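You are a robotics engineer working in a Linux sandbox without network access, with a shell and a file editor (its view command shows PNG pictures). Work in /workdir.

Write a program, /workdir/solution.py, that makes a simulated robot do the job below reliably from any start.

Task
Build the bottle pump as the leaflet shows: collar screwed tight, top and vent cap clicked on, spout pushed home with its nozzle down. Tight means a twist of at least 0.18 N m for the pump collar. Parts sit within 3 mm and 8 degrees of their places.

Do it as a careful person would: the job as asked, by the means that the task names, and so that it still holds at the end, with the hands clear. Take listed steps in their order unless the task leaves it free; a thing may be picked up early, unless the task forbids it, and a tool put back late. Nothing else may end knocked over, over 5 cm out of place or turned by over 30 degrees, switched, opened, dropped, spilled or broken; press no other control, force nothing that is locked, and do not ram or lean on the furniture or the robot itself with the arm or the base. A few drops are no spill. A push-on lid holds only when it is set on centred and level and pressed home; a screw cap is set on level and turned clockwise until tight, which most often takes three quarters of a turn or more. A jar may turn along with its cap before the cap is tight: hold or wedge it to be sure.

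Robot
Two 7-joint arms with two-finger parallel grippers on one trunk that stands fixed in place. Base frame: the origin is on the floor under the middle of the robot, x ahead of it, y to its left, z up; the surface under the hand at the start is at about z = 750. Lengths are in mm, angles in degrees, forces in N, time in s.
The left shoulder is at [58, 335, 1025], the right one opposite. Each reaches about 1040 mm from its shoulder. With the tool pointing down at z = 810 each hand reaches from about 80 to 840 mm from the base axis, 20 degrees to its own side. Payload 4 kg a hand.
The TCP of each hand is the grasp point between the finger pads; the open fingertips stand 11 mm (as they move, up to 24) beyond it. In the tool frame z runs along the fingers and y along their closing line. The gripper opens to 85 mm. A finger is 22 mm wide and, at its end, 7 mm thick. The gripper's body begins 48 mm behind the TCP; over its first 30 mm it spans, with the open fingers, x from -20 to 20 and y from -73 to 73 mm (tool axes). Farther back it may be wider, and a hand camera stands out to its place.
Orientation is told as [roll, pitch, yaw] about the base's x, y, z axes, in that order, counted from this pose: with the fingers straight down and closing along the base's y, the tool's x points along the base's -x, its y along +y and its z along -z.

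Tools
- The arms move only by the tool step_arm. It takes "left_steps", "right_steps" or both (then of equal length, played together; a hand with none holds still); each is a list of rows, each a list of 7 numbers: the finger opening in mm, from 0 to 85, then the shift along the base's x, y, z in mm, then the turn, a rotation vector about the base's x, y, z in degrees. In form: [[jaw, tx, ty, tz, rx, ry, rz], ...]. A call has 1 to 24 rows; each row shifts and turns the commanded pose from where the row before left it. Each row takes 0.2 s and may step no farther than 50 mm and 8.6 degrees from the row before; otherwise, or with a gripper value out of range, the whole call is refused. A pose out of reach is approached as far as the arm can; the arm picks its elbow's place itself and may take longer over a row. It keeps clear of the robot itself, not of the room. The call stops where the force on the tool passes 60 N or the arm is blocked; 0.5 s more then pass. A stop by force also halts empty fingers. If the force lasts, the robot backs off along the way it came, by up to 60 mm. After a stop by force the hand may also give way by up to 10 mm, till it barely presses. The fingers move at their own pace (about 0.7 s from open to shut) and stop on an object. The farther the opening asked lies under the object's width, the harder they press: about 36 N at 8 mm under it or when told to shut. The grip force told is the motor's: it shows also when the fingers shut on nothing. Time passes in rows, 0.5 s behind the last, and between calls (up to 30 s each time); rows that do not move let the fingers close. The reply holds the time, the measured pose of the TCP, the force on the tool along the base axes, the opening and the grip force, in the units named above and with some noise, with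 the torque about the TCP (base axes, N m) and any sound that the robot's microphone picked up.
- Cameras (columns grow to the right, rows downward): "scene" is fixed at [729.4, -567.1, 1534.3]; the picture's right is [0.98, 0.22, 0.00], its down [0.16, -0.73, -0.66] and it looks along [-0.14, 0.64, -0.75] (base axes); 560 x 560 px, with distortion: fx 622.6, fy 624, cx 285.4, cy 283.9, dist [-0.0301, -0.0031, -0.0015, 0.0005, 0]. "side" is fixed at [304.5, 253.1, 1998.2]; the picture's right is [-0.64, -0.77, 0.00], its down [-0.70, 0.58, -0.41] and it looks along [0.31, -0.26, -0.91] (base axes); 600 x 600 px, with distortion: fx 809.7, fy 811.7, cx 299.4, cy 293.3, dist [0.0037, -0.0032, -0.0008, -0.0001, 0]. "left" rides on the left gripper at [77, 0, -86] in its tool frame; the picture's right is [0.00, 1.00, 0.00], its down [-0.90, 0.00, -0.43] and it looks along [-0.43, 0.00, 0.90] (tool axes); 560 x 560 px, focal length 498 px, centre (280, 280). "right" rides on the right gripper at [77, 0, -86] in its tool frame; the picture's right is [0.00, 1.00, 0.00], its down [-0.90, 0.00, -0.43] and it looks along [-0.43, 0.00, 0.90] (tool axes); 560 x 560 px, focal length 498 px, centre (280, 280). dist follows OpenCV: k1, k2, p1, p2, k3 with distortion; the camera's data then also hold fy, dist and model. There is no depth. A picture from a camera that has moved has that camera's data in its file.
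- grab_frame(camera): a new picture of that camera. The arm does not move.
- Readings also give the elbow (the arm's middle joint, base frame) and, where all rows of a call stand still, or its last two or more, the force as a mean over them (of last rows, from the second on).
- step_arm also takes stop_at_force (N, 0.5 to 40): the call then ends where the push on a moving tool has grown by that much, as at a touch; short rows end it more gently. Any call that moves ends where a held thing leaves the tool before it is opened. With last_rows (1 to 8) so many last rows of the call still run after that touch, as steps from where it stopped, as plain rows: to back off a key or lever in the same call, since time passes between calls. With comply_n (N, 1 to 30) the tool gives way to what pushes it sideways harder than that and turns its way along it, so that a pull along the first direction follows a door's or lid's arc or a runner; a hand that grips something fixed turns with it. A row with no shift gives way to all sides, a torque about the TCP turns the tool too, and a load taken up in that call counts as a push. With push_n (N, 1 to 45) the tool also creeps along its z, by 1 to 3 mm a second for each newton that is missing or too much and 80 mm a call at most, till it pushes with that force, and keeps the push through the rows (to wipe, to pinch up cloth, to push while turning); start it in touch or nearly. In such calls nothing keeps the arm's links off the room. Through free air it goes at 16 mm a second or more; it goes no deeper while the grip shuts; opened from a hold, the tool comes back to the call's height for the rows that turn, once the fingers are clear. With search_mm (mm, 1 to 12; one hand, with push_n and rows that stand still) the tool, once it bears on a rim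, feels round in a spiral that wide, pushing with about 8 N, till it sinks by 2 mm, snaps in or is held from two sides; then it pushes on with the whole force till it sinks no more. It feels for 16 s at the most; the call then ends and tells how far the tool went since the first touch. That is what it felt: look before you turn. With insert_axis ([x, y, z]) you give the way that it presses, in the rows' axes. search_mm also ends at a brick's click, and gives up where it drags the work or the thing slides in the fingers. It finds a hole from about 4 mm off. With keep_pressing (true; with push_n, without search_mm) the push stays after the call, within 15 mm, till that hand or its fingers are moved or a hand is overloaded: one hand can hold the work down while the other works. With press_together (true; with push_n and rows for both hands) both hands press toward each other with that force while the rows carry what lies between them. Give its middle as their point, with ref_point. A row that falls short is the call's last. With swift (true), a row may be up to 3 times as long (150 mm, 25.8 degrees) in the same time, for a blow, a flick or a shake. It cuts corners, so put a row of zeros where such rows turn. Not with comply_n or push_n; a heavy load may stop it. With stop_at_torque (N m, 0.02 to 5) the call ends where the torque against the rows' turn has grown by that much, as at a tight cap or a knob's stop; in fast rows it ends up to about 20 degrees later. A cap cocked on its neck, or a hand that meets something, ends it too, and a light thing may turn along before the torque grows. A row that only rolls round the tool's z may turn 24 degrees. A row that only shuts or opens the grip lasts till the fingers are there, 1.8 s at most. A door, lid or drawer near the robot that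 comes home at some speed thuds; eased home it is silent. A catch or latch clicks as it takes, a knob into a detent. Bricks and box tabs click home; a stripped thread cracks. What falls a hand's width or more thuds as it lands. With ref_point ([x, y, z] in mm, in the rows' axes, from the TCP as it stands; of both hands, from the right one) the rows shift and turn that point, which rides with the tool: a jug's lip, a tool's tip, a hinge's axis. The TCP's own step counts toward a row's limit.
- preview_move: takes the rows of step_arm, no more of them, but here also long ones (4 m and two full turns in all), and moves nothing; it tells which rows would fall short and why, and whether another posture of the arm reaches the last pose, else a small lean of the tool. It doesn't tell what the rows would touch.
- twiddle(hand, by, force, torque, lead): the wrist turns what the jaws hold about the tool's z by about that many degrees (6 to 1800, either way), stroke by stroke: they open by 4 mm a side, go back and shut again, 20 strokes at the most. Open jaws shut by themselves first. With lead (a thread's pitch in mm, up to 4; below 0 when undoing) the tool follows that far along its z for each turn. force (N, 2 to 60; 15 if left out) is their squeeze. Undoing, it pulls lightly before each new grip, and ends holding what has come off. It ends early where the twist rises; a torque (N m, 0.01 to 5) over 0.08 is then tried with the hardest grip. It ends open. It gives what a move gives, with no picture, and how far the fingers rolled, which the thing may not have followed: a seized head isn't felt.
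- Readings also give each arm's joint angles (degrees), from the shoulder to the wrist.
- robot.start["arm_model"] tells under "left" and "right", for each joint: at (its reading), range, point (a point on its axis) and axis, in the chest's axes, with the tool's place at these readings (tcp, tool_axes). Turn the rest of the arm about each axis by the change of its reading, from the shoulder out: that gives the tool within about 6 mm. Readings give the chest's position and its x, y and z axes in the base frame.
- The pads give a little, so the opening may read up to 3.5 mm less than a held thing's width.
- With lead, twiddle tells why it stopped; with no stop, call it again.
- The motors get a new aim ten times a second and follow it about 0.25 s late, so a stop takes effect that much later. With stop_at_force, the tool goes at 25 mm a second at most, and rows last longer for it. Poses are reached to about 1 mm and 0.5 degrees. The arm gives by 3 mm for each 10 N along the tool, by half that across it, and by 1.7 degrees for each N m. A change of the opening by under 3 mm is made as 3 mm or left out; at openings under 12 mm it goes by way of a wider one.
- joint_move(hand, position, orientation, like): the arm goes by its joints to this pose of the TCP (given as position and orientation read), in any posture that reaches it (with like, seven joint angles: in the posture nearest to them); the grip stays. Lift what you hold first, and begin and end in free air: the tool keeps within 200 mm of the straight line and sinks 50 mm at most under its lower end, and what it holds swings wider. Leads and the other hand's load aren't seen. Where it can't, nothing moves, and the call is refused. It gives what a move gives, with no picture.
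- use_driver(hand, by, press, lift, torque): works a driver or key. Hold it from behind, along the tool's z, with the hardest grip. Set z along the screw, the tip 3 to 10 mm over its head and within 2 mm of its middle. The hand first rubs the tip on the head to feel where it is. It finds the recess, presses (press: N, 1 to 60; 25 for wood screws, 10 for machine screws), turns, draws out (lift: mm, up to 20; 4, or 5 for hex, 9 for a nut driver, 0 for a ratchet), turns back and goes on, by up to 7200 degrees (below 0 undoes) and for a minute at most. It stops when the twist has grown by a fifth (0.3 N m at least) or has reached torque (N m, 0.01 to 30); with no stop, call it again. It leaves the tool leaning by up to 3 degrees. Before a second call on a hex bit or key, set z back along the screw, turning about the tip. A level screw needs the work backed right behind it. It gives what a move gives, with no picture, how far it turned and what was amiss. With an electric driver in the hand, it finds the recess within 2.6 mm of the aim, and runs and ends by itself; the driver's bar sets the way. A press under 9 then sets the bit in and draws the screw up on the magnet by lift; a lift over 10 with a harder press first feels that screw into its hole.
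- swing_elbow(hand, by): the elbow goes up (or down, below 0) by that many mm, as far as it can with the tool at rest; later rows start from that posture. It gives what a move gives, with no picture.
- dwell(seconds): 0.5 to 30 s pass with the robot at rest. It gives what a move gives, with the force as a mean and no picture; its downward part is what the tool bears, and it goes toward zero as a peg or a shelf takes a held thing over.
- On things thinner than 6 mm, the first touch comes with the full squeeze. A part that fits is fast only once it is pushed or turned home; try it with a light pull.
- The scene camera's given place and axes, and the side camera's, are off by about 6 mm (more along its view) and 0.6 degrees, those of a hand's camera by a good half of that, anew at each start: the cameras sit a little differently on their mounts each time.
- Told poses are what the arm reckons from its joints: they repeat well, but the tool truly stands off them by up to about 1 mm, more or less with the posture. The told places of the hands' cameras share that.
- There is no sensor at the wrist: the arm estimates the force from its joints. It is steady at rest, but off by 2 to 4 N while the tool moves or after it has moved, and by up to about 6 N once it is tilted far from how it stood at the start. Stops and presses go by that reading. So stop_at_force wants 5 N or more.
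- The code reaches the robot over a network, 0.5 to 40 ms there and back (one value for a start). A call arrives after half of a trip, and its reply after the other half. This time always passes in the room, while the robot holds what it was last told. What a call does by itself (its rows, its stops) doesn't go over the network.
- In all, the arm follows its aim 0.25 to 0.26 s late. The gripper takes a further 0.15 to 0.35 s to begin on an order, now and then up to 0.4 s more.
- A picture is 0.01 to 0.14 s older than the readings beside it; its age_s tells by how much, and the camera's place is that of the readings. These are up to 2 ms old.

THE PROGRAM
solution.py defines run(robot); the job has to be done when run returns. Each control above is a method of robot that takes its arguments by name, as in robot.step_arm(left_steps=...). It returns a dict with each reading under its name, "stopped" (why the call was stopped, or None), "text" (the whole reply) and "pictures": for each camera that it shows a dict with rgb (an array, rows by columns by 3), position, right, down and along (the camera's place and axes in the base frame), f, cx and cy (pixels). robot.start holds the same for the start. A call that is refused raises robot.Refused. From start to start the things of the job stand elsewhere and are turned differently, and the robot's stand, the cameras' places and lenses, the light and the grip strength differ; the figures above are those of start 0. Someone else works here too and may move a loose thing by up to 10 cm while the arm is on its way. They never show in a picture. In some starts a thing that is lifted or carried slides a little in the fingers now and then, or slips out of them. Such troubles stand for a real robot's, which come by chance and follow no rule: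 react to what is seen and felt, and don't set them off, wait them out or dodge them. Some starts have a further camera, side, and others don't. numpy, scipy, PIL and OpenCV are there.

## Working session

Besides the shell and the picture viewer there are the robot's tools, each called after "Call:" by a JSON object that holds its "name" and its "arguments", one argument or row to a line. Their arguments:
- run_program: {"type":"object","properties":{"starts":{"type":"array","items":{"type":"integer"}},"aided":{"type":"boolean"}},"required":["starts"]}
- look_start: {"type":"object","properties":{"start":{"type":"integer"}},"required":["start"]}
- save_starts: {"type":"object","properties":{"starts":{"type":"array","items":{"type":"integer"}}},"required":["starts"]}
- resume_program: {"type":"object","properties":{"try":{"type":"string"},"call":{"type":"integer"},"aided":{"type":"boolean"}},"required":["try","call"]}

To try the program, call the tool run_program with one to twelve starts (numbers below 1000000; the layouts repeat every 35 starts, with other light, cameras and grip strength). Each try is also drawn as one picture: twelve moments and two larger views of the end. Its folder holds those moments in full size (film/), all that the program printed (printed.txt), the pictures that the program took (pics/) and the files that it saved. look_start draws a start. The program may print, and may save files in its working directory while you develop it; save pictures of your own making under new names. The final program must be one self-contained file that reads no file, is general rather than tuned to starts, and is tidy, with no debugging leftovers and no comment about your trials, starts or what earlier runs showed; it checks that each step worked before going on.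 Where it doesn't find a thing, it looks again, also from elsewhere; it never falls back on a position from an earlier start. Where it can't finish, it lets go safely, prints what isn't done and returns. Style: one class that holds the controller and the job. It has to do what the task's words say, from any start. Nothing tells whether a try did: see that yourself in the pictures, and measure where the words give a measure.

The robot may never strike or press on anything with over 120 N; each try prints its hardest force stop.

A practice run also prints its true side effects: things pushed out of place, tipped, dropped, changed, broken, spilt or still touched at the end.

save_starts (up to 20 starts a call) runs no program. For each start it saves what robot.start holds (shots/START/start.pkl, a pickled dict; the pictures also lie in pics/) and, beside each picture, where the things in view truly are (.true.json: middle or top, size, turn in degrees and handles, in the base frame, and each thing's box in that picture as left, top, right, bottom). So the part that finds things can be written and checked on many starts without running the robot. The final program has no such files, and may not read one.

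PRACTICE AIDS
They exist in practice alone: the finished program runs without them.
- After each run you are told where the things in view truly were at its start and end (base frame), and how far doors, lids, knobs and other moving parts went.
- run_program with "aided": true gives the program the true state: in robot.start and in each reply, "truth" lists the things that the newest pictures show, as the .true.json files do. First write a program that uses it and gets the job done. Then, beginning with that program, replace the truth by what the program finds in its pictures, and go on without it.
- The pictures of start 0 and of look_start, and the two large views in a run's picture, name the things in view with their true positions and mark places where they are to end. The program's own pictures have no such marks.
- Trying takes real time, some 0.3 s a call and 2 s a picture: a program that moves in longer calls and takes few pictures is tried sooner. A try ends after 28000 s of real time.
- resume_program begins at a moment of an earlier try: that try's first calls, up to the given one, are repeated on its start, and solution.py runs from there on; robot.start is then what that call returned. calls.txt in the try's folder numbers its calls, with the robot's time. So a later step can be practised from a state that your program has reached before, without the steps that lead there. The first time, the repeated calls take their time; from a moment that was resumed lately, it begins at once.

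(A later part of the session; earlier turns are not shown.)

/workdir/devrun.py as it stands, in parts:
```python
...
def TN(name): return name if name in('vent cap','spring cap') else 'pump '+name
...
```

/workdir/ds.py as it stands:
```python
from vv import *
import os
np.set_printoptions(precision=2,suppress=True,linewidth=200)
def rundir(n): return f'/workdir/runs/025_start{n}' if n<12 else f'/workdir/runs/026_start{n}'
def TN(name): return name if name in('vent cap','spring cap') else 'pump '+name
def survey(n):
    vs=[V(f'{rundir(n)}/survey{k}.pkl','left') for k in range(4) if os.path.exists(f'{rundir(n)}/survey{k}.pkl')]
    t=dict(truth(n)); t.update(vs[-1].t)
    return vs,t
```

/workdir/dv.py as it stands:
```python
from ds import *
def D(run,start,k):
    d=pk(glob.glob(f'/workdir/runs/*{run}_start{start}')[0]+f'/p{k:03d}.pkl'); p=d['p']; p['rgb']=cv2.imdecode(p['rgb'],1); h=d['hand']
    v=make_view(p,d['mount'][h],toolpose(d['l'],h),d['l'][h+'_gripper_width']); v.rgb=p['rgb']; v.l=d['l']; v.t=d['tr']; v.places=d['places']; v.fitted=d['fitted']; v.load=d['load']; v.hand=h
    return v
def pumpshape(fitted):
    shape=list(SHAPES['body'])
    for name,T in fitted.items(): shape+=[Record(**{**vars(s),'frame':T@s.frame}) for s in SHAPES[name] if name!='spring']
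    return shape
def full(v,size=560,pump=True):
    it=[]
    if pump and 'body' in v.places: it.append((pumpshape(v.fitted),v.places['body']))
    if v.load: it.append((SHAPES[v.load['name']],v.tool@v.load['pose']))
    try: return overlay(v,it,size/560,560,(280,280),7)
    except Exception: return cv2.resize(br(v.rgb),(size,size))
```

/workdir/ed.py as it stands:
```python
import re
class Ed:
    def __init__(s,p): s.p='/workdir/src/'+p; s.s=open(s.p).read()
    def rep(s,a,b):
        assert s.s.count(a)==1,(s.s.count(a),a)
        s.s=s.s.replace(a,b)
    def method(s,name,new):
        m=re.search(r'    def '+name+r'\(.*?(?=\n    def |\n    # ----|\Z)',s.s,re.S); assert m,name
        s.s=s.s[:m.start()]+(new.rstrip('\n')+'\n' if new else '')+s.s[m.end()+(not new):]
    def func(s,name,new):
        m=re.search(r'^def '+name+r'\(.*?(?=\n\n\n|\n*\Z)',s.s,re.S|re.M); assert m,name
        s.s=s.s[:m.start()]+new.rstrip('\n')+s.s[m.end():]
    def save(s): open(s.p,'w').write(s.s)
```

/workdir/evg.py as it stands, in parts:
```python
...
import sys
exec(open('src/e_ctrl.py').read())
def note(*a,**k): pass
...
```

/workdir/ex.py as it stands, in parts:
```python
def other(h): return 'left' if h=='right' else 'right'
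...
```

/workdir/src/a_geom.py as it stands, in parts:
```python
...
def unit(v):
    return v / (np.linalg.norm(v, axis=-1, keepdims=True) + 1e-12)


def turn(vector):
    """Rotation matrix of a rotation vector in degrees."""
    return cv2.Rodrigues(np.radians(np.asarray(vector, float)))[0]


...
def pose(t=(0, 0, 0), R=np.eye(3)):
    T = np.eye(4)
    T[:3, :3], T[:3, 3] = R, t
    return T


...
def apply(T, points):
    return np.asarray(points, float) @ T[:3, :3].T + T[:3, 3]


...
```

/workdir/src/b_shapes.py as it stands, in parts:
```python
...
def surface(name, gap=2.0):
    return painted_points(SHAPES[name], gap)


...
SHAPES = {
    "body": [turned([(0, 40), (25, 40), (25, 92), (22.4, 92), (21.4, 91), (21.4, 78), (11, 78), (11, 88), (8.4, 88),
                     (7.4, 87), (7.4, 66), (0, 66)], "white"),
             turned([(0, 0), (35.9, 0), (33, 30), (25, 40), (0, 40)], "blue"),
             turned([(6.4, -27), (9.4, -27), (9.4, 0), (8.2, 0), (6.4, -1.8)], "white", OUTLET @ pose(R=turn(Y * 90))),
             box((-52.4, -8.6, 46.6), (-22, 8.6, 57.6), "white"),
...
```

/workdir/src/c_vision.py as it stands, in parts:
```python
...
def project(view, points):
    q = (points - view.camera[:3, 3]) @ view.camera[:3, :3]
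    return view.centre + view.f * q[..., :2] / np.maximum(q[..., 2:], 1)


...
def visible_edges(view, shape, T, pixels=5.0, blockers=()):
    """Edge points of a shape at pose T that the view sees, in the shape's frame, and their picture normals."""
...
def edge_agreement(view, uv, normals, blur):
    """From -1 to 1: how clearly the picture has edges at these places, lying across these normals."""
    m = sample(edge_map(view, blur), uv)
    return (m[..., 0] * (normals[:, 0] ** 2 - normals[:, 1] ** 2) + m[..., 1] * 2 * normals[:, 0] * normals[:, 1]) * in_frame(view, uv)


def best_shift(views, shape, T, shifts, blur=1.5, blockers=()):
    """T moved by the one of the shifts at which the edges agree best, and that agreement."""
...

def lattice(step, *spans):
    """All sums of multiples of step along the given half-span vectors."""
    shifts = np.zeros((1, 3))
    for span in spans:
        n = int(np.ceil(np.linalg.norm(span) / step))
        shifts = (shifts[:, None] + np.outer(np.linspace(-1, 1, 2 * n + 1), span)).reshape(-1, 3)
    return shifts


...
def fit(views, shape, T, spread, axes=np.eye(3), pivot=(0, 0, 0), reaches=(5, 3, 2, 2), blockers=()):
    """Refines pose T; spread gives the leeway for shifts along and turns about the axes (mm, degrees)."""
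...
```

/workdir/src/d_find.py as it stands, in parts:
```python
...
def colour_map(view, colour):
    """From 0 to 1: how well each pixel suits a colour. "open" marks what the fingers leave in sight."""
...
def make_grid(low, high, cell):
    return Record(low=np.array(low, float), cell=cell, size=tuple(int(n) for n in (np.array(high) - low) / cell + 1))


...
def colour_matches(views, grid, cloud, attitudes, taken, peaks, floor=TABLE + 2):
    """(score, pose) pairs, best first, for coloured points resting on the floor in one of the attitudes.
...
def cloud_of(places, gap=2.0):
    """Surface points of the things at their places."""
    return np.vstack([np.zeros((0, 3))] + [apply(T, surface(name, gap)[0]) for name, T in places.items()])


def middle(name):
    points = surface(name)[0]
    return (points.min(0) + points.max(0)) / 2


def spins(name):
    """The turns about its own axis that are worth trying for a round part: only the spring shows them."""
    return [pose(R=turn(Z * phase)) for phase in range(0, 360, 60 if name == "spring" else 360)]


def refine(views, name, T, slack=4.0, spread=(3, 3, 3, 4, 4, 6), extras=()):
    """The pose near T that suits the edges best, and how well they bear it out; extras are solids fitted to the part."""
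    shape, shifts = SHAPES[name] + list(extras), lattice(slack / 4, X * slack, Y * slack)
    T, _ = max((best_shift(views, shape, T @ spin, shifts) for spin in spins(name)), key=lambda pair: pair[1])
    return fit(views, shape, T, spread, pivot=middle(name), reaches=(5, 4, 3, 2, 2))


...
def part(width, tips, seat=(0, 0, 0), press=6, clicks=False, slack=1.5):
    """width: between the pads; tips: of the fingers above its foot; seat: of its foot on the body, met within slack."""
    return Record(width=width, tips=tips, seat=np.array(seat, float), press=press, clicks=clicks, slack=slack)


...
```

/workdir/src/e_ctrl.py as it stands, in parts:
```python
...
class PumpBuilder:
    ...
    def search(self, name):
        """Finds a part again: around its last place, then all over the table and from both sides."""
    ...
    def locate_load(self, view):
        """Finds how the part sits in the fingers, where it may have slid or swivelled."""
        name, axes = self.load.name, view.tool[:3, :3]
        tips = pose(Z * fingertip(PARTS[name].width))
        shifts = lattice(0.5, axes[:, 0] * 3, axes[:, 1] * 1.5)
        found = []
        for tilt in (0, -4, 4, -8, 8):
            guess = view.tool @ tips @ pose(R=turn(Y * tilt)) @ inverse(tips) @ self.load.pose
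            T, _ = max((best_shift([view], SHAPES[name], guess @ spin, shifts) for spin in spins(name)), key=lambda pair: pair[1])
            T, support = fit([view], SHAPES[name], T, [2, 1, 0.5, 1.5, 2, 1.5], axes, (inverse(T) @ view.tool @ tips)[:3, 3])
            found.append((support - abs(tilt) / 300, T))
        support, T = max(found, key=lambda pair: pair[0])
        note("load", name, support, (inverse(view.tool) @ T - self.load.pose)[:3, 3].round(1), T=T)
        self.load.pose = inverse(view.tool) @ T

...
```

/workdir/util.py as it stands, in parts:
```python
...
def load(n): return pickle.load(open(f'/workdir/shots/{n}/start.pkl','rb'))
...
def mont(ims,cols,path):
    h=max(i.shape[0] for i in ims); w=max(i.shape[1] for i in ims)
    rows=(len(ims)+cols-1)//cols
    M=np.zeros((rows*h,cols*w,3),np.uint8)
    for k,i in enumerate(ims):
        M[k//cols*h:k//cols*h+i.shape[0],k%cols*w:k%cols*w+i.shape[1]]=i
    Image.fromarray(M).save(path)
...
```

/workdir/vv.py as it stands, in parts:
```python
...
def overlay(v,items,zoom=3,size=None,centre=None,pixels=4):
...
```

Call:
{"name": "run_program", "arguments": {
  "starts": [2,3,4,5],
  "aided": true
}}

```text
start 2: the program ran to its end; ended at 2621 s after 2126 calls; force stops 0; side effects: none; picture: runs/031_start2/film.png
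truly, at the start (base frame, mm): pump body middle [581.0, -53.0, 801.0], turned 49.0 degrees; pump valve middle [594.0, 113.0, 771.0], turned -25.0 degrees; pump spring middle [726.0, 16.0, 775.0], turned -93.0 degrees; spring cap middle [690.0, 230.0, 763.0], turned 156.0 degrees; pump bellows middle [669.0, 155.0, 784.0], turned -62.0 degrees; pump spout middle [791.0, 235.0, 760.0], turned -117.0 degrees; vent cap middle [506.0, 49.0, 759.0], turned -20.0 degrees; pump collar middle [697.0, -213.0, 764.0], turned -163.0 degrees; pump top middle [565.0, -173.0, 767.0], turned -47.0 degrees
truly, at the end (base frame, mm): pump body middle [403.0, -7.0, 796.0], turned 83.0 degrees; pump valve middle [403.0, -6.0, 844.0], turned -43.0 degrees; pump spring middle [403.0, -6.0, 848.0], turned -111.0 degrees; spring cap middle [403.0, -7.0, 870.0], turned 79.0 degrees; pump bellows middle [403.0, -6.0, 863.0], turned -99.0 degrees; pump spout middle [413.0, 74.0, 794.0], turned 83.0 degrees; vent cap middle [398.0, -49.0, 817.0], turned 95.0 degrees; pump collar middle [403.0, -5.0, 840.0], turned 171.0 degrees; pump top middle [403.0, -6.0, 896.0], turned -21.0 degrees
[810 p76 989s] TROUBLE the spout does not hold with its nozzle down
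[1072 p84 1314s] TROUBLE the spout does not hold with its nozzle down
[1337 p92 1642s] TROUBLE the spout does not hold with its nozzle down
[1595 p100 1961s] TROUBLE the spout does not hold with its nozzle down
[1859 p108 2288s] TROUBLE the spout does not hold with its nozzle down
[2120 p116 2611s] TROUBLE the spout does not hold with its nozzle down
Stopped because the spout does not hold with its nozzle down. Not done: push the spout home, nozzle down.
calls 2126 pics 116 real 2682 cpu 103

start 3: the program ran to its end; ended at 286 s after 349 calls; force stops 0; side effects: none; picture: runs/031_start3/film.png
truly, at the start (base frame, mm): pump body middle [551.0, 54.0, 801.0], turned -166.0 degrees; pump valve middle [454.0, 202.0, 766.0], turned -110.0 degrees; pump spring middle [644.0, 43.0, 775.0], turned 157.0 degrees; spring cap middle [731.0, 90.0, 758.0], turned -44.0 degrees; pump bellows middle [658.0, -40.0, 784.0], turned -90.0 degrees; pump spout middle [689.0, 169.0, 768.0], turned 172.0 degrees; vent cap middle [459.0, -25.0, 759.0], turned -69.0 degrees; pump collar middle [634.0, -124.0, 764.0], turned 87.0 degrees; pump top middle [507.0, -105.0, 767.0], turned -87.0 degrees; pump kit tray middle [588.0, 60.0, 773.0], turned -90.0 degrees
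truly, at the end (base frame, mm): pump body middle [551.0, 54.0, 801.0], turned -166.0 degrees; pump valve middle [454.0, 202.0, 766.0], turned -110.0 degrees; pump spring middle [644.0, 43.0, 775.0], turned 157.0 degrees; spring cap middle [731.0, 90.0, 758.0], turned -44.0 degrees; pump bellows middle [658.0, -40.0, 784.0], turned -90.0 degrees; pump spout middle [689.0, 169.0, 768.0], turned 172.0 degrees; vent cap middle [459.0, -25.0, 759.0], turned -69.0 degrees; pump collar middle [634.0, -124.0, 764.0], turned 87.0 degrees; pump top middle [507.0, -105.0, 767.0], turned -87.0 degrees
[87 p20 82s] TROUBLE the body does not stay where it is seen
[139 p32 122s] TROUBLE the body does not stay where it is seen
[191 p44 160s] TROUBLE the body does not stay where it is seen
[243 p56 199s] TROUBLE the body does not stay where it is seen
[295 p68 240s] TROUBLE the body does not stay where it is seen
[347 p80 280s] TROUBLE the body does not stay where it is seen
Stopped because the body does not stay where it is seen. Not done: stand the body between the arms; set up the left camera; set up the right camera; click the vent cap on; let go of the pump; turn the body round; put the valve in; put the spring in; put the spring cap on; put the bellows on; put the collar on; screw the collar tight; click the top on; push the spout home, nozzle down.
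calls 349 pics 80 real 297 cpu 67

start 4: the program ran to its end; ended at 425 s after 428 calls; force stops 0; side effects: none; picture: runs/031_start4/film.png
truly, at the start (base frame, mm): pump body middle [632.0, 34.0, 801.0], turned -5.0 degrees; pump valve middle [643.0, 333.0, 766.0], turned 9.0 degrees; pump spring middle [690.0, 177.0, 775.0], turned -112.0 degrees; spring cap middle [764.0, 103.0, 763.0], turned -115.0 degrees; pump bellows middle [775.0, -19.0, 784.0], turned 49.0 degrees; pump spout middle [789.0, 275.0, 770.0], turned -98.0 degrees; vent cap middle [646.0, 268.0, 764.0], turned 21.0 degrees; pump collar middle [751.0, -112.0, 764.0], turned 34.0 degrees; pump top middle [636.0, -101.0, 767.0], turned -55.0 degrees
truly, at the end (base frame, mm): pump body middle [402.0, -4.0, 796.0], turned -95.0 degrees; pump valve middle [643.0, 333.0, 766.0], turned 9.0 degrees; pump spring middle [690.0, 177.0, 775.0], turned -112.0 degrees; spring cap middle [764.0, 103.0, 763.0], turned -115.0 degrees; pump bellows middle [775.0, -19.0, 784.0], turned 49.0 degrees; pump spout middle [789.0, 275.0, 770.0], turned -98.0 degrees; vent cap middle [124.0, 105.0, 55.0], turned -124.0 degrees; pump collar middle [751.0, -112.0, 764.0], turned 34.0 degrees; pump top middle [636.0, -101.0, 767.0], turned -55.0 degrees
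[103 p17 115s] TROUBLE the vent cap has left the fingers
[166 p32 172s] TROUBLE the vent cap is nowhere to be seen
[231 p47 233s] TROUBLE the vent cap is nowhere to be seen
[296 p62 294s] TROUBLE the vent cap is nowhere to be seen
[361 p77 357s] TROUBLE the vent cap is nowhere to be seen
[426 p92 421s] TROUBLE the vent cap is nowhere to be seen
Stopped because the vent cap is nowhere to be seen. Not done: click the vent cap on; let go of the pump; turn the body round; put the valve in; put the spring in; put the spring cap on; put the bellows on; put the collar on; screw the collar tight; click the top on; push the spout home, nozzle down.
calls 428 pics 92 real 414 cpu 36

start 5: the program ran to its end; ended at 594 s after 540 calls; force stops 0; side effects: none; picture: runs/031_start5/film.png
truly, at the start (base frame, mm): pump body middle [642.0, 77.0, 801.0], turned -24.0 degrees; pump valve middle [630.0, 243.0, 771.0], turned 80.0 degrees; pump spring middle [847.0, 188.0, 770.0], turned 74.0 degrees; spring cap middle [681.0, 229.0, 763.0], turned -60.0 degrees; pump bellows middle [757.0, 109.0, 784.0], turned 171.0 degrees; pump spout middle [758.0, 270.0, 781.0], turned -90.0 degrees; vent cap middle [581.0, 182.0, 764.0], turned -137.0 degrees; pump collar middle [719.0, -66.0, 764.0], turned 155.0 degrees; pump top middle [609.0, -119.0, 767.0], turned -32.0 degrees
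truly, at the end (base frame, mm): pump body middle [444.0, 125.0, 798.0], turned -30.0 degrees; pump valve middle [630.0, 243.0, 771.0], turned 80.0 degrees; pump spring middle [847.0, 188.0, 770.0], turned 74.0 degrees; spring cap middle [681.0, 229.0, 763.0], turned -60.0 degrees; pump bellows middle [757.0, 109.0, 784.0], turned 171.0 degrees; pump spout middle [758.0, 270.0, 781.0], turned -90.0 degrees; vent cap middle [400.0, 148.0, 758.0], turned -120.0 degrees; pump collar middle [719.0, -66.0, 764.0], turned 155.0 degrees; pump top middle [609.0, -119.0, 767.0], turned -32.0 degrees
[185 p34 207s] TROUBLE the body is nowhere to be seen
[254 p49 280s] TROUBLE the body is nowhere to be seen
[323 p64 356s] TROUBLE the body is nowhere to be seen
[392 p79 431s] TROUBLE the body is nowhere to be seen
[461 p94 505s] TROUBLE the body is nowhere to be seen
[530 p109 579s] TROUBLE the body is nowhere to be seen
Stopped because the body is nowhere to be seen. Not done: click the vent cap on; let go of the pump; turn the body round; put the valve in; put the spring in; put the spring cap on; put the bellows on; put the collar on; screw the collar tight; click the top on; push the spout home, nozzle down.
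calls 540 pics 109 real 614 cpu 69
```

```bash
cd /workdir; ./lg 031 2 'STEP push' | head -75 | cut -c1-110; echo ----; ./lg 031 3 | head -24; echo ----; ./lg 031 4 'STEP click the vent' | head -14; echo ---;  ./lg 031 5 'STEP click the vent' | head -42
```

```text
[527 p63 622s] STEP push the spout home, nozzle down
[530 p63 636s] choose left cost 8.6 gap 3.0 yaw 63 tilt 8
[534 p64 642s] inspect spout 0.42 err [-0.5 0.8 4.2] tilt 85/70
[538 p65 644s] inspect spout 0.36 err [-0.8 0.1 5.8] tilt 84/70
[538 p65 644s] both spout err [-0.3 0.3 2.7] tilt 79/70
[539 p65 644s] choose left cost 7.0 gap 4.4 yaw 63 tilt 8
[545 p65 655s] grip spout 12.00 21.10 short 0.6
[548 p65 656s] choose left cost 3.4 gap 33.0 yaw -97 tilt 10
[552 p66 662s] load spout 0.64 [1.1 0.5 -0.5] err [0.5 -0. 2.3] tilt 84/77
[552 p66 662s] pump body 0.59 err [0.2 0.5 0.2] tilt 0/0
[556 p66 672s] steady 17.90 [-48.0, 93.6, -64.1, 129.4, -37.9, -3.6, 147.1]
[558 p67 672s] load spout 0.65 [0. -0.1 0.1] err [0.5 -0. 2. ] tilt 83/77
[558 p67 672s] pump body 0.61 err [0.2 0.5 0.2] tilt 0/0
[564 p68 684s] load spout 0.65 [0.1 -0. 0.4] err [1.4 0.7 1.5] tilt 82/77
[569 p68 690s] plug [-17.3 -0.3 0.1] [0.7 2.1 0.7]
[573 p69 693s] pump body 0.71 err [0.4 0.3 0.2] tilt 0/0
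[573 p69 693s] spout spout 0.68 [-18.3 -0.5 -0.6] roll -73.3 err [0.8 -0.8 0.1] tilt 73/73
[582 p70 705s] pump body 0.72 err [0.4 0.5 0.2] tilt 0/0
[582 p70 705s] spout spout 0.67 [-18.9 -0.5 -1.4] roll -0.8 err [1. -0.3 -0.6] tilt 2/3
[586 p70 710s] bear -15 -15.00 -3.00
[587 p70 712s] bear -15 -12.44 -6.00
[588 p70 713s] bear -15 -10.95 -9.00
[589 p70 714s] bear -15 -8.62 -11.84
[590 p70 716s] bear -15 -7.23 -14.23
[591 p70 717s] bear -15 -6.03 -16.22
[592 p70 718s] bear -15 -5.12 -17.91
[593 p70 720s] bear -15 -3.88 -19.19
[594 p70 721s] bear -15 -2.88 -20.14
[595 p70 722s] bear -15 -2.45 -20.94
[596 p70 724s] bear -15 -1.32 -21.38
[597 p70 725s] bear -15 -0.81 -21.65
[597 p70 725s] bear 5 19.19 3.00
[598 p70 726s] bear 5 18.48 6.00
[599 p70 728s] bear 5 16.02 9.00
[600 p70 729s] bear 5 13.22 12.00
[601 p70 730s] bear 5 9.88 15.00
[601 p70 730s] bear -12 -7.12 -2.35
[602 p70 732s] bear -12 -6.24 -4.41
[603 p70 733s] bear -12 -5.21 -6.13
[604 p70 734s] bear -12 -3.47 -7.27
[605 p70 736s] bear -12 -2.84 -8.21
[606 p70 737s] bear -12 -1.95 -8.85
[607 p70 738s] bear -12 -1.22 -9.25
[608 p70 740s] bear -12 -0.82 -9.52
[608 p70 740s] bear 0 11.18 3.00
[609 p70 741s] bear 0 10.67 6.00
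[610 p70 742s] bear 0 8.88 8.93
[611 p70 743s] bear 0 5.76 10.83
[616 p71 747s] pump body 0.75 err [0.6 0.2 0.2] tilt 0/0
[616 p71 747s] spout spout 0.69 [-26. -0.3 -1.9] roll 0.2 err [0.9 -1.1 -0.3] tilt 0/2
[620 p71 753s] bear -15 -15.00 -3.00
[621 p71 754s] bear -15 -12.13 -6.00
[622 p71 755s] bear -15 -9.45 -9.00
[623 p71 757s] bear -15 -7.46 -11.46
[624 p71 758s] bear -15 -6.11 -13.48
[625 p71 759s] bear -15 -4.54 -14.98
[626 p71 761s] bear -15 -3.12 -16.00
[627 p71 762s] bear -15 -2.72 -16.90
[628 p71 763s] bear -15 -1.38 -17.36
[629 p71 765s] bear -15 -1.18 -17.75
[630 p71 766s] bear -15 -0.90 -18.04
[630 p71 766s] bear 5 19.10 3.00
[631 p71 767s] bear 5 18.90 6.00
[632 p71 769s] bear 5 16.71 9.00
[633 p71 770s] bear 5 14.45 12.00
[634 p71 771s] bear 5 11.11 15.00
[634 p71 771s] bear -12 -5.89 -1.94
[635 p71 773s] bear -12 -6.06 -3.94
[636 p71 774s] bear -12 -4.57 -5.45
[637 p71 775s] bear -12 -3.16 -6.49
[638 p71 777s] bear -12 -2.83 -7.43
[639 p71 778s] bear -12 -2.24 -8.17
[640 p71 779s] bear -12 -1.20 -8.56
[641 p71 780s] bear -12 -0.92 -8.87
[641 p71 780s] bear 0 11.08 3.00
----
[0 p0 0s] STEP survey the table
[23 p5 19s] survey body 0.11 err [-0.9 2.8 0.7] tilt 1/0
[23 p5 19s] survey top 0.38 err [-1.6 2.4 4.2] tilt 0/0
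[23 p5 19s] survey collar 0.38 err [0. 2.2 4.5] tilt 2/0
[23 p5 19s] survey bellows 0.26 err [0.5 3. 7.3] tilt 1/0
[23 p5 19s] survey valve 0.22 err [1.5 2.7 1.2] tilt 3/0
[23 p5 19s] survey vent cap 0.36 err [-0. 2.6 7.2] tilt 0/0
[23 p5 19s] survey spout 0.32 err [0.9 3.8 1.8] tilt 62/97
[23 p5 19s] survey spring cap 0.38 err [0.9 2.7 8. ] tilt 1/0
[23 p5 19s] survey spring 0.17 err [1.2 3.6 -1.3] tilt 2/0
[35 p8 42s] search body 0.18 err [0.6 3.3 4.8] tilt 1/0
[35 p8 42s] STEP stand the body between the arms
[36 p8 42s] choose left cost 0.4 gap 5.5 yaw 105 tilt 0
[40 p9 47s] inspect body 0.09 err [3.4 2.6 -4.8] tilt 2/0
[48 p11 54s] search body 0.26 err [1.2 2.5 9. ] tilt 0/0
[49 p11 54s] choose left cost 0.4 gap 5.5 yaw 105 tilt 0
[53 p12 58s] inspect body 0.11 err [2.6 1.7 0.5] tilt 1/0
[61 p14 63s] search body 0.25 err [1.4 2.4 8.2] tilt 0/0
[62 p14 63s] choose left cost 0.4 gap 5.5 yaw 105 tilt 0
[66 p15 68s] inspect body 0.09 err [3.5 2.9 -3.8] tilt 1/0
[74 p17 72s] search body 0.27 err [1.2 2.3 8.7] tilt 0/0
[75 p17 72s] choose left cost 0.4 gap 5.5 yaw 105 tilt 0
[79 p18 77s] inspect body 0.09 err [3.6 2.7 -4.9] tilt 2/0
[87 p20 82s] search body 0.28 err [1.3 2.6 8.8] tilt 0/0
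----
[82 p15 89s] STEP click the vent cap on
[85 p15 96s] choose left cost 3.2 gap 4.1 yaw 150 tilt 1
[89 p16 100s] inspect vent cap 0.67 err [-1. -1.3 1.8] tilt 1/0
[93 p17 102s] inspect vent cap 0.72 err [-0.7 -1.1 1.6] tilt 1/0
[93 p17 102s] flat vent cap 0.85 0.82 err [-1.4 -0.5 0. ] tilt 0/0
[93 p17 102s] both vent cap err [-1.4 -0.5 0. ] tilt 0/0
[94 p17 102s] choose left cost 4.2 gap 4.8 yaw 105 tilt 8
[99 p17 111s] grip vent cap 16.00 22.70 short 0.3
[101 p17 112s] choose left cost 0.7 gap 5.6 yaw 90 tilt 8
[103 p17 115s] stop stopped in row 12 (left hand): the held thing left the tool; the commanded pose is now the measured one
[103 p17 115s] heard thud
[103 p17 115s] TROUBLE the vent cap has left the fingers
[104 p17 115s] choose left cost 0.0 gap 5.5 yaw 135 tilt 0
[106 p17 117s] heard thud, thud
---
[78 p15 88s] STEP click the vent cap on
[81 p15 96s] choose left cost 3.3 gap 3.9 yaw 165 tilt 1
[85 p16 101s] inspect vent cap 0.73 err [-0.4 0.1 1.8] tilt 1/0
[89 p17 103s] inspect vent cap 0.74 err [-0.4 -0.1 1.7] tilt 1/0
[89 p17 103s] flat vent cap 0.89 0.83 err [-1.2 0. 0. ] tilt 0/0
[89 p17 103s] both vent cap err [-0.7 0. 1.2] tilt 1/0
[90 p17 103s] choose left cost 3.2 gap 4.0 yaw 165 tilt 1
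[98 p17 113s] grip vent cap 15.60 25.40 short 0.4
[100 p17 114s] choose left cost 0.5 gap 8.0 yaw 90 tilt 0
[104 p18 117s] load vent cap 0.76 [2.6 1. 0.2] err [-0.6 -2.2 2.8] tilt 1/1
[104 p18 117s] pump body 0.79 err [-1.5 -1. 0.2] tilt 0/0
[108 p18 126s] steady 19.60 [-46.2, 90.7, -62.5, 127.7, -44.6, 1.2, 152.5]
[110 p19 127s] load vent cap 0.78 [-0.1 -0. 0.2] err [-0.6 -2. 2.6] tilt 1/1
[110 p19 127s] pump body 0.79 err [-0.6 -0.9 0.2] tilt 0/0
[114 p19 131s] down vent cap gap 2.5 snap [0.4 -1.1 1.5]
[119 p20 134s] load vent cap 0.55 [1. 0. -0.] err [-1. -5. 3.3] tilt 1/32
[119 p20 134s] pump body 0.28 err [-3.5 -15.5 -30.8] tilt 0/33
[133 p22 152s] search body 0.01 err [-80.2 -244.1 -136.7] tilt 2/33
[147 p25 167s] search body 0.03 err [-32.7 397.9 -221.6] tilt 2/8
[159 p28 179s] search body 0.04 err [-41.8 402.2 -220.6] tilt 2/9
[173 p31 196s] search body 0.01 err [489.8 -357.9 -134.5] tilt 1/34
[185 p34 207s] search body 0.02 err [-90.9 -254.8 -136.3] tilt 3/34
[185 p34 207s] TROUBLE the body is nowhere to be seen
[188 p34 211s] choose left cost 0.5 gap 7.2 yaw 90 tilt 0
[192 p35 215s] load vent cap 0.54 [-0.9 -0.3 0.2] err [-0.4 -4.6 2.8] tilt 4/34
[192 p35 215s] pump body 0.26 err [-4.2 -16.7 -34.8] tilt 0/34
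[202 p37 225s] search body 0.01 err [-79.3 -244.2 -134.9] tilt 0/35
[216 p40 240s] search body 0.03 err [-36.2 398.6 -219.9] tilt 2/10
[228 p43 253s] search body 0.04 err [-42.2 399.9 -216.7] tilt 1/10
[242 p46 269s] search body 0.02 err [498. -272. -133.7] tilt 5/36
[254 p49 280s] search body 0.02 err [-88.4 -261.4 -135.2] tilt 2/36
[254 p49 280s] TROUBLE the body is nowhere to be seen
[257 p49 285s] choose left cost 0.6 gap 7.5 yaw 90 tilt 4
[261 p50 289s] load vent cap 0.54 [-0.3 0.6 0.1] err [-1.7 -4.3 2.8] tilt 1/32
[261 p50 289s] pump body 0.25 err [-3.8 -18.1 -36.8] tilt 0/32
[271 p52 300s] search body 0.01 err [-75.9 -242.9 -134.3] tilt 2/36
[285 p55 315s] search body 0.03 err [-34.3 399.9 -219. ] tilt 1/11
[297 p58 327s] search body 0.04 err [-42.7 403.2 -218.4] tilt 1/12
[311 p61 344s] search body 0.01 err [491.7 -336.7 -134. ] tilt 2/37
[323 p64 356s] search body 0.02 err [-90.4 -257.3 -134.5] tilt 2/37
[323 p64 356s] TROUBLE the body is nowhere to be seen
[326 p64 360s] choose left cost 0.6 gap 6.9 yaw 90 tilt 4
```

```bash
cd /workdir; ls runs/031_start4 | head -8; ls runs/031_start4/film; sed -n 98,110p runs/031_start4/calls.txt; cat > e20.py <<'E'
from dv import *
ims=[]
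for k in (17,18,19,20):
    v=D('031',4,k); print(k,v.l['left_position'],v.t['vent cap'],v.places.get('vent cap',np.eye(4))[:3,3].round()); ims.append(cv2.resize(br(v.rgb),(420,420)))
for k in (17,18,19):
    v=D('031',5,k); print(k,v.l['left_position'],v.t['vent cap'],v.load and v.load['pose'][:3,3].round(1)); ims.append(full(v,420))
ims.append(cv2.resize(br(load(4)['pictures']['scene']['rgb']),(420,420)))
mont(ims,4,'v/a.png')
E
./py e20.py
```

```text
calls.txt
film
film.png
log.txt
p001.pkl
p002.pkl
p003.pkl
p004.pkl
00_0s.png
01_30s.png
02_46s.png
03_74s.png
04_101s.png
05_128s.png
06_151s.png
07_191s.png
08_244s.png
09_306s.png
10_361s.png
11_425s.png
98 109.5 s step_arm
99 111.1 s step_arm
100 111.8 s step_arm
101 112.1 s preview_move
102 112.2 s preview_move
103 114.9 s step_arm
104 115.1 s preview_move
105 115.2 s preview_move
106 117.1 s step_arm
107 117.8 s step_arm
108 117.8 s grab_frame
109 118.0 s preview_move
110 120.3 s step_arm
17 [643.6, 267.1, 810.6] {'name': 'vent cap', 'centre': [646.0, 268.0, 764.0], 'size': [16.0, 16.0, 18.0], 'yaw': 21.0, 'tilt': 0, 'foot_top_z': [755.0, 773.0]} [645. 267. 757.]
18 [369.5, -3.0, 973.6] {'name': 'vent cap', 'centre': [124.0, 105.0, 55.0], 'size': [16.0, 16.0, 18.0], 'yaw': -124.0, 'tilt': 0, 'foot_top_z': [46.0, 64.0]} [405.  32. 865.]
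19 [404.7, 114.0, 1019.9] {'name': 'vent cap', 'centre': [124.0, 105.0, 55.0], 'size': [16.0, 16.0, 18.0], 'yaw': -124.0, 'tilt': 0, 'foot_top_z': [46.0, 64.0]} [405.  32. 865.]
20 [404.8, 14.9, 1019.3] {'name': 'vent cap', 'centre': [124.0, 105.0, 55.0], 'size': [16.0, 16.0, 18.0], 'yaw': -124.0, 'tilt': 0, 'foot_top_z': [46.0, 64.0]} [405.  32. 865.]
17 [580.4, 182.5, 809.8] {'name': 'vent cap', 'centre': [581.0, 182.0, 764.0], 'size': [16.0, 16.0, 18.0], 'yaw': -137.0, 'tilt': 0, 'foot_top_z': [755.0, 773.0]} None
18 [400.5, 35.2, 898.9] {'name': 'vent cap', 'centre': [400.0, 34.0, 873.0], 'size': [16.0, 16.0, 18.0], 'yaw': 146.0, 'tilt': 1, 'foot_top_z': [863.0, 882.0]} [ 0.7 -0.  31.9]
19 [400.5, 35.3, 898.9] {'name': 'vent cap', 'centre': [400.0, 34.0, 873.0], 'size': [16.0, 16.0, 18.0], 'yaw': 146.0, 'tilt': 1, 'foot_top_z': [863.0, 882.0]} [ 3.3  1.  32.1]
```

View /workdir/v/a.png

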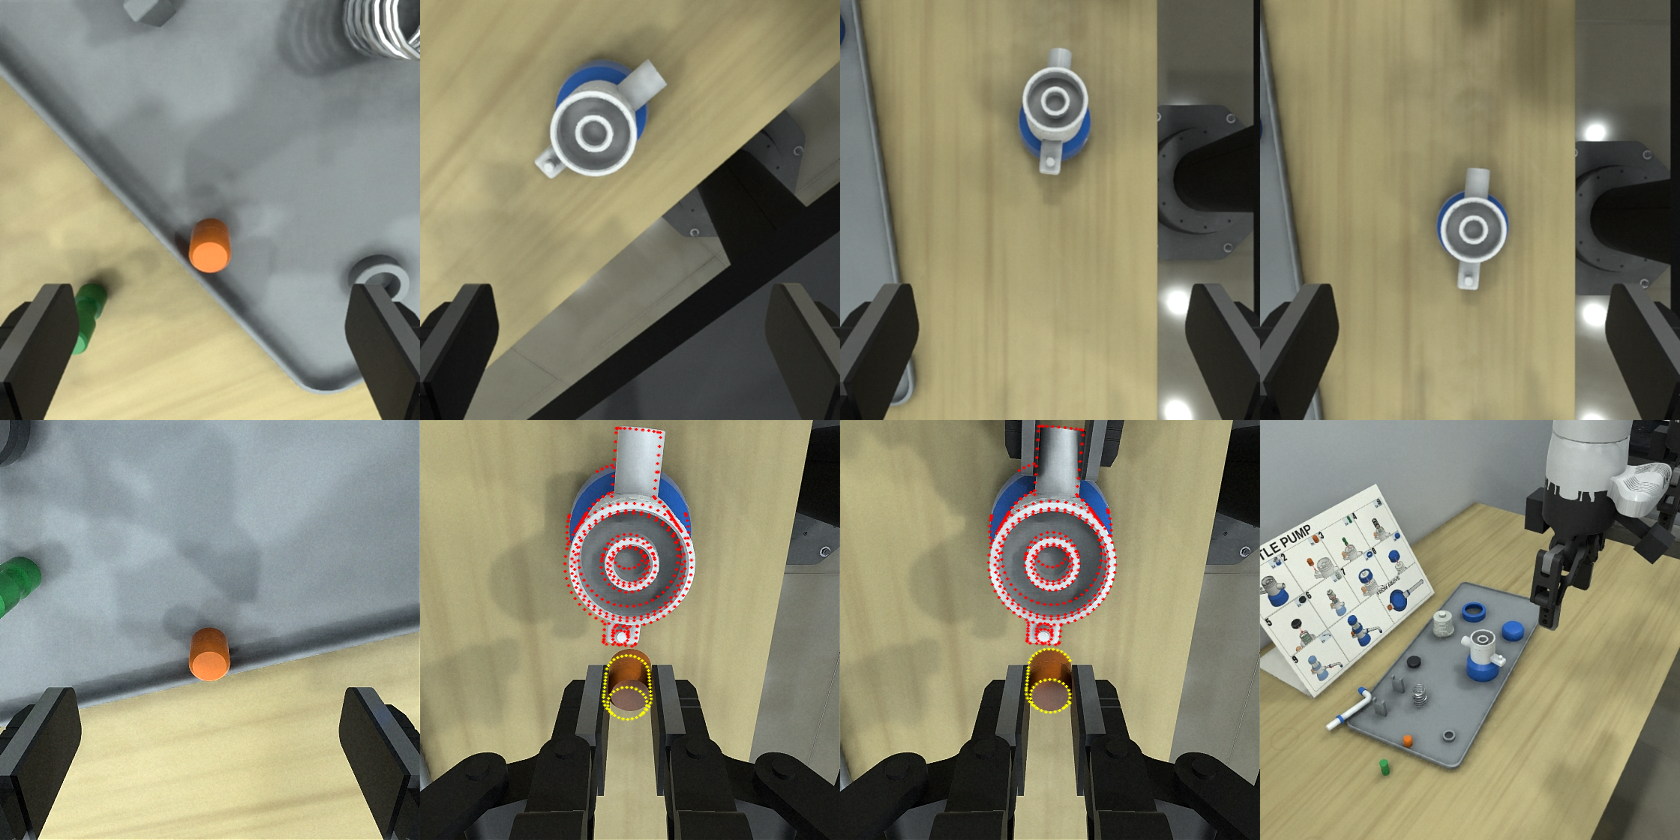

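```bash
cd /workdir; cat > e20.py <<'E'
from dv import *
v=D('031',3,9); T=v.places['body']
pts=apply(T,surface('body')[0]); grid=make_grid(pts.min(0)[:2]-25,pts.max(0)[:2]+25,2)
m=colour_matches([v],grid,surface('body'),[T[:3,:3]],cloud_of({}),4,pts[:,2].min()); print([round(s,2) for s,_ in m])
T2,s=refine([v],'body',m[0][1]); print(s)
g=lambda c: cv2.cvtColor(np.uint8(colour_map(v,c)*255),cv2.COLOR_GRAY2RGB)
ims=[overlay(v,[(SHAPES['body'],T2)],1,560,(280,280)),g('blue'),g('white')]
v=D('031',3,3); ims+=[br(v.rgb),g('blue'),g('white')]
mont(ims,3,'v/a.png')
E
./py e20.py
```

```text
[0.32, 0.15, 0.12, 0.12]
0.39712956609010214
```

View /workdir/v/a.png

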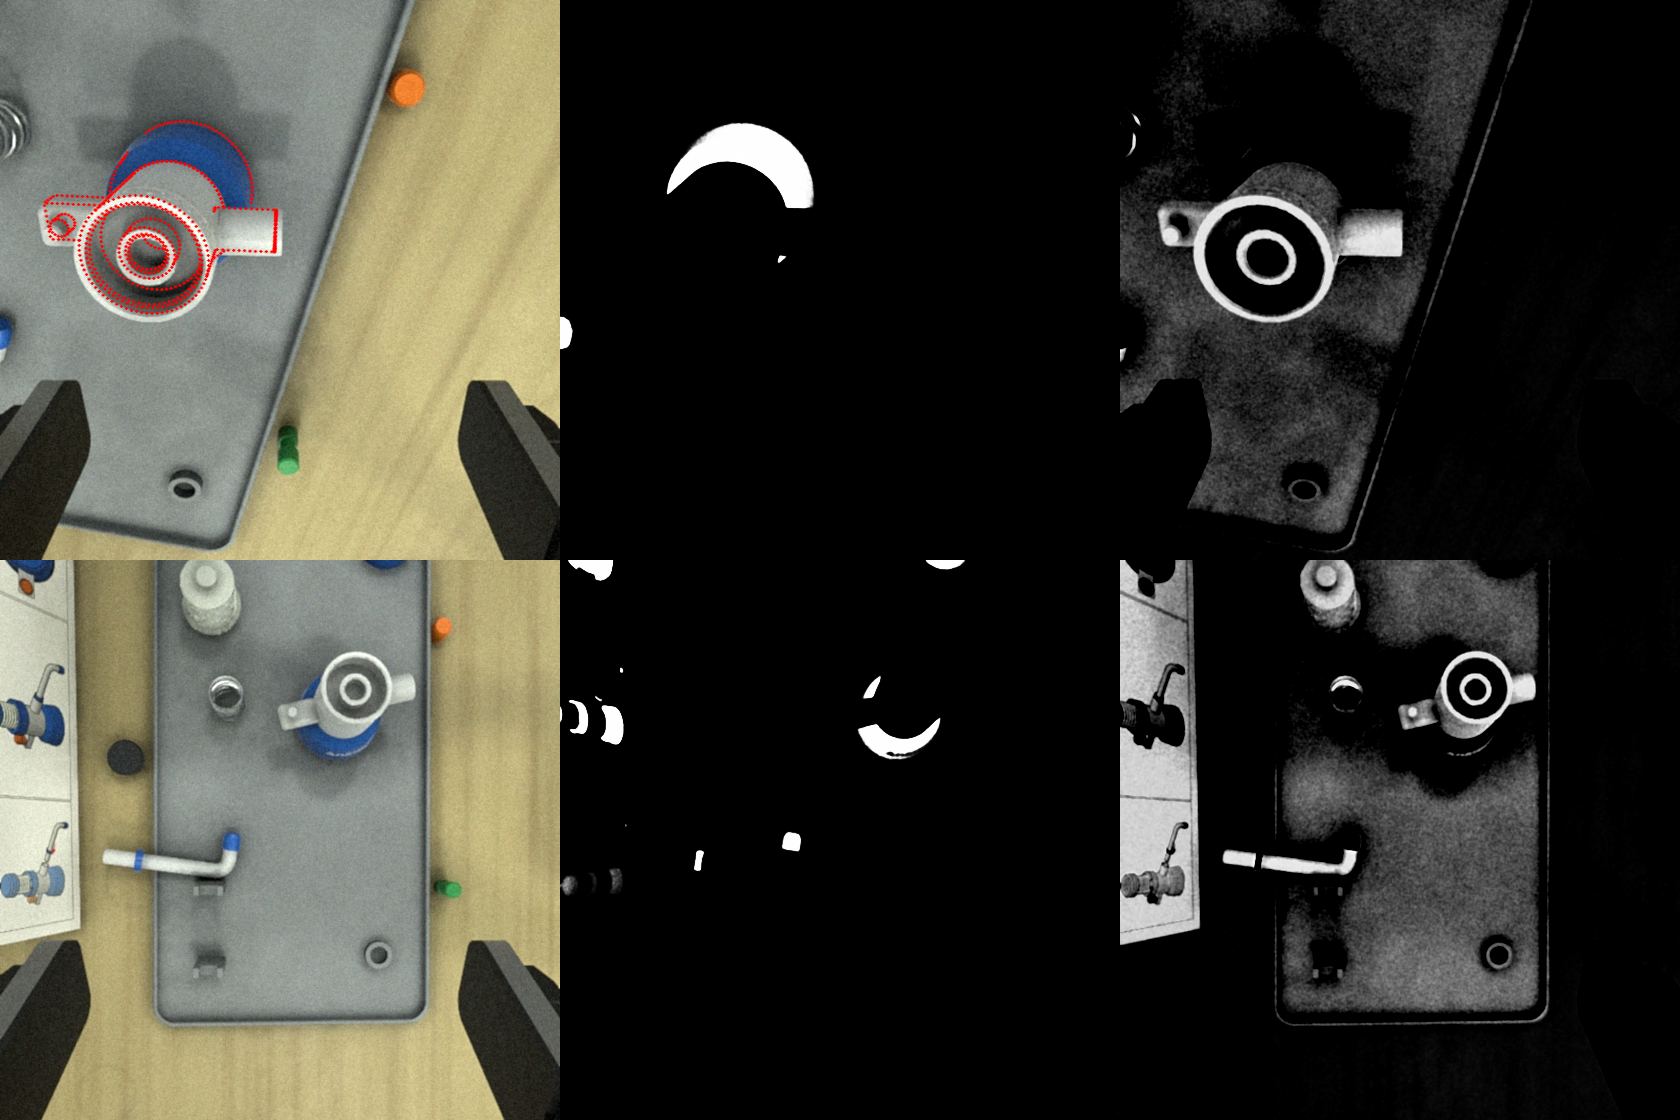

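```bash
cd /workdir; cat > t.py <<'E'
from ed import Ed
d=Ed('d_find.py')
d.func('spins','''def variants(name):
    """Turns of a part that look too different for a fit to find its way from one to the other."""
    if name == "spout":
        return [pose(R=turn(X * roll)) for roll in (0, -16, 16, -32, 32)]
    return [pose(R=turn(Z * spin)) for spin in {"spring": range(0, 360, 60), "body": (0, -6, 6)}.get(name, [0])]
''')
d.func('refine','''def refine(views, name, T, slack=4.0, spread=(3, 3, 5, 4, 4, 6), extras=()):
    """The pose near T that suits the edges best, and how well they bear it out; extras are solids fitted to the part."""
    shape, sight = SHAPES[name] + list(extras), unit(apply(T, middle(name)) - views[-1].camera[:3, 3])
    shifts = np.vstack([lattice(slack / 4, X * slack, Y * slack) + sight * depth * min(slack, spread[2]) for depth in (0, -1, 1, -2, 2)])
    T, _ = max((best_shift(views, shape, T @ variant, shifts) for variant in variants(name)), key=lambda pair: pair[1])
    return fit(views, shape, T, spread, pivot=middle(name), reaches=(7, 5, 4, 3, 2, 2))
''')
d.save()
e=Ed('e_ctrl.py'); e.s=e.s.replace('for spin in spins(name)','for spin in variants(name)'); e.save()
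E
cp src/d_find.py v/d_old.py; ./py t.py; cat > bench.py <<'E'
from dv import *
import re,sys,time
cv2.setNumThreads(1)
def inspects(pats):
    for pat in pats:
      for d in sorted(glob.glob(f'/workdir/runs/{pat}')):
        run,st=re.search(r'(\d+)_start(\d+)',d).groups(); seen={}
        for l in open(d+'/log.txt'):
            m=re.match(r'\[\d+ p(\d+) \d+s\] inspect (.*?) [\d.]+ err',l)
            if m and seen.setdefault(m[2],0)<2: seen[m[2]]+=1; yield run,int(st),int(m[1]),m[2]
if __name__=='__main__':
  old={}; exec(''.join(open(f).read() for f in ['src/a_geom.py','src/b_shapes.py','src/c_vision.py','v/d_old.py']),old)
  rng=np.random.default_rng(0); res={}
  for run,st,k,name in inspects(sys.argv[1:]):
    v=D(run,st,k); T0=v.places[name]; c=np.array(v.t[TN(name)]['centre'])
    if np.linalg.norm(apply(T0,middle(name))-c)>15: continue
    out=[]
    for i in range(5):
        m=apply(T0,middle(name)); R=turn(rng.normal(0,1,3)*[1.5,1.5,4]); T=pose(m-R@m+rng.normal(0,1,3)*[1,1,4],R)@T0
        if name=='spout': T=T@pose(R=turn(X*rng.normal(0,12)))
        out.append([f([v],name,T,{}) for f in (old['find_again'],find_again)])
    best=max((x for o in out for x in o),key=lambda x:x[0])
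    r=np.array([[x[0]/best[0] for x in o] for o in out]); res.setdefault(name,[]).append((r,best[0]))
  for name,l in res.items():
    r=np.vstack([x[0] for x in l]); print(f'{name:10s} n={len(r)} good old/new',(r>0.85).mean(0),'min',r.min(0),'best merits',np.array([x[1] for x in l]))
E
(./py bench.py '030_start1' '031_start3' '031_start4' > v/o1 & ./py bench.py '031_start2' '031_start5'  > v/o2; wait; cat v/o1 v/o2)
```

```text
body       n=30 good old/new [0.33 0.63] min [0.23 0.3 ] best merits [0.35 0.29 0.31 0.31 0.33 0.27]
vent cap   n=20 good old/new [1. 1.] min [0.87 0.93] best merits [0.77 0.74 0.7  0.75]
valve      n=10 good old/new [1. 1.] min [0.93 0.93] best merits [0.51 0.56]
spring     n=10 good old/new [0.3 0.4] min [0.68 0.77] best merits [0.32 0.33]
spring cap n=10 good old/new [0.9 0.9] min [0.58 0.58] best merits [0.59 0.62]
bellows    n=10 good old/new [0.9 0.9] min [0.78 0.79] best merits [0.36 0.28]
collar     n=10 good old/new [0.8 1. ] min [0.32 0.95] best merits [0.38 0.28]
top        n=10 good old/new [0.7 0.9] min [0.43 0.72] best merits [0.63 0.52]
spout      n=10 good old/new [0.2 0.1] min [0.16 0.2 ] best merits [0.56 0.53]
body       n=20 good old/new [0.65 0.9 ] min [0.24 0.72] best merits [0.34 0.3  0.35 0.31]
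vent cap   n=20 good old/new [0.85 1.  ] min [0.76 0.88] best merits [0.69 0.63 0.76 0.76]
valve      n=10 good old/new [1. 1.] min [0.89 0.88] best merits [0.5  0.49]
spring     n=10 good old/new [0.8 0.9] min [0.72 0.85] best merits [0.36 0.32]
spring cap n=10 good old/new [1. 1.] min [0.94 0.96] best merits [0.56 0.58]
bellows    n=10 good old/new [0.6 0.7] min [0.19 0.32] best merits [0.29 0.17]
collar     n=10 good old/new [0.8 1. ] min [0.3  0.92] best merits [0.4 0.3]
top        n=10 good old/new [0.6 0.9] min [0.52 0.7 ] best merits [0.53 0.48]
spout      n=10 good old/new [0.4 0.5] min [0.11 0.1 ] best merits [0.5  0.45]
```

```bash
cd /workdir; cat > t.py <<'E'
from ed import Ed
c=Ed('c_vision.py')
c.rep('''def lattice(''','''def hunt(views, shape, T, spread, axes=np.eye(3), pivot=(0, 0, 0), blockers=()):
    """A random search, from blurred to sharp, for the pose near T at which the edges agree best (leeway as for fit)."""
    random, centre = np.random.default_rng(0), apply(T, pivot)
    scale = views[-1].f / np.linalg.norm(centre - views[-1].camera[:3, 3])
    spread = np.asarray(spread, float)
    mean, root, found = np.zeros(6), np.diag(spread), T
    for blur in (1.8, 1.4, 1.1, 0.8, 0.6, 0.5):
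        tries = mean + random.normal(size=(400, 6)) @ root
        Rs = Rotation.from_rotvec(tries[:, 3:] @ axes.T, degrees=True).as_matrix()
        score, count = 0, 1e-9
        for view in views:
            points, normals = visible_edges(view, shape, found, 8, blockers)
            moved = (apply(T, points) - centre) @ Rs.transpose(0, 2, 1) + (centre + tries[:, :3] @ axes.T)[:, None]
            score += edge_agreement(view, project(view, moved), normals, max(round(blur * scale), 1.2)).sum(1)
            count += len(points)
        score = score / count - 0.002 * ((tries / (spread + 1e-6)) ** 2).sum(1)
        best = tries[np.argsort(-score)[:30]]
        mean = best.mean(0)
        root = np.linalg.qr((best - mean) / 4.5)[1]
        R = turn(axes @ mean[3:])
        found = pose(centre - R @ centre + axes @ mean[:3], R) @ T
    return found


def lattice(''')
c.save()
d=Ed('d_find.py')
d.func('refine','''def refine(views, name, T, slack=4.0, spread=(3, 3, 5, 4, 4, 6), extras=()):
    """The pose near T that suits the edges best, and how well they bear it out; extras are solids fitted to the part."""
    shape = SHAPES[name] + list(extras)
    wide = np.array([slack, slack, 5, 3, 3, 6]) * (np.array(spread) > 0)
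    if name == "spout":
        T = hunt(views, shape, T, [4, 4, 5, 20, 4, 6], T[:3, :3], middle(name))
    else:
        T = hunt(views, shape, T, wide, pivot=middle(name))
    return fit(views, shape, T, spread, pivot=middle(name), reaches=(5, 4, 3, 2, 2))
''')
d.save()
E
cp src/d_find.py v/d_old.py; ./py t.py; time (./py bench.py '030_start1' '031_start3' '031_start4' > v/o1 & ./py bench.py '031_start2' '031_start5'  > v/o2; wait; cat v/o1 v/o2)
```

```text
body       n=30 good old/new [0.63 0.93] min [0.3  0.84] best merits [0.35 0.29 0.31 0.31 0.33 0.27]
vent cap   n=20 good old/new [1. 1.] min [0.93 0.94] best merits [0.77 0.74 0.7  0.75]
valve      n=10 good old/new [1. 1.] min [0.93 0.93] best merits [0.51 0.56]
spring     n=10 good old/new [0.4 0.8] min [0.7 0.8] best merits [0.36 0.35]
spring cap n=10 good old/new [0.9 1. ] min [0.58 0.95] best merits [0.59 0.62]
bellows    n=10 good old/new [0.9 1. ] min [0.79 0.97] best merits [0.36 0.28]
collar     n=10 good old/new [1. 1.] min [0.95 0.95] best merits [0.38 0.28]
top        n=10 good old/new [0.9 1. ] min [0.72 0.95] best merits [0.64 0.53]
spout      n=10 good old/new [0.1 0.5] min [0.21 0.76] best merits [0.56 0.5 ]
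body       n=20 good old/new [0.9 1. ] min [0.72 0.88] best merits [0.34 0.3  0.35 0.31]
vent cap   n=20 good old/new [1. 1.] min [0.87 0.93] best merits [0.69 0.63 0.76 0.76]
valve      n=10 good old/new [1. 1.] min [0.88 0.94] best merits [0.5  0.49]
spring     n=10 good old/new [0.8 0.9] min [0.84 0.81] best merits [0.37 0.32]
spring cap n=10 good old/new [1. 1.] min [0.96 0.96] best merits [0.56 0.58]
bellows    n=10 good old/new [0.5 1. ] min [0.26 0.94] best merits [0.29 0.21]
collar     n=10 good old/new [1. 1.] min [0.92 0.93] best merits [0.4 0.3]
top        n=10 good old/new [0.9 1. ] min [0.7  0.96] best merits [0.53 0.48]
spout      n=10 good old/new [0.5 0.9] min [0.1  0.75] best merits [0.51 0.45]
real	1m9.751s
user	2m14.494s
sys	0m0.446s
```

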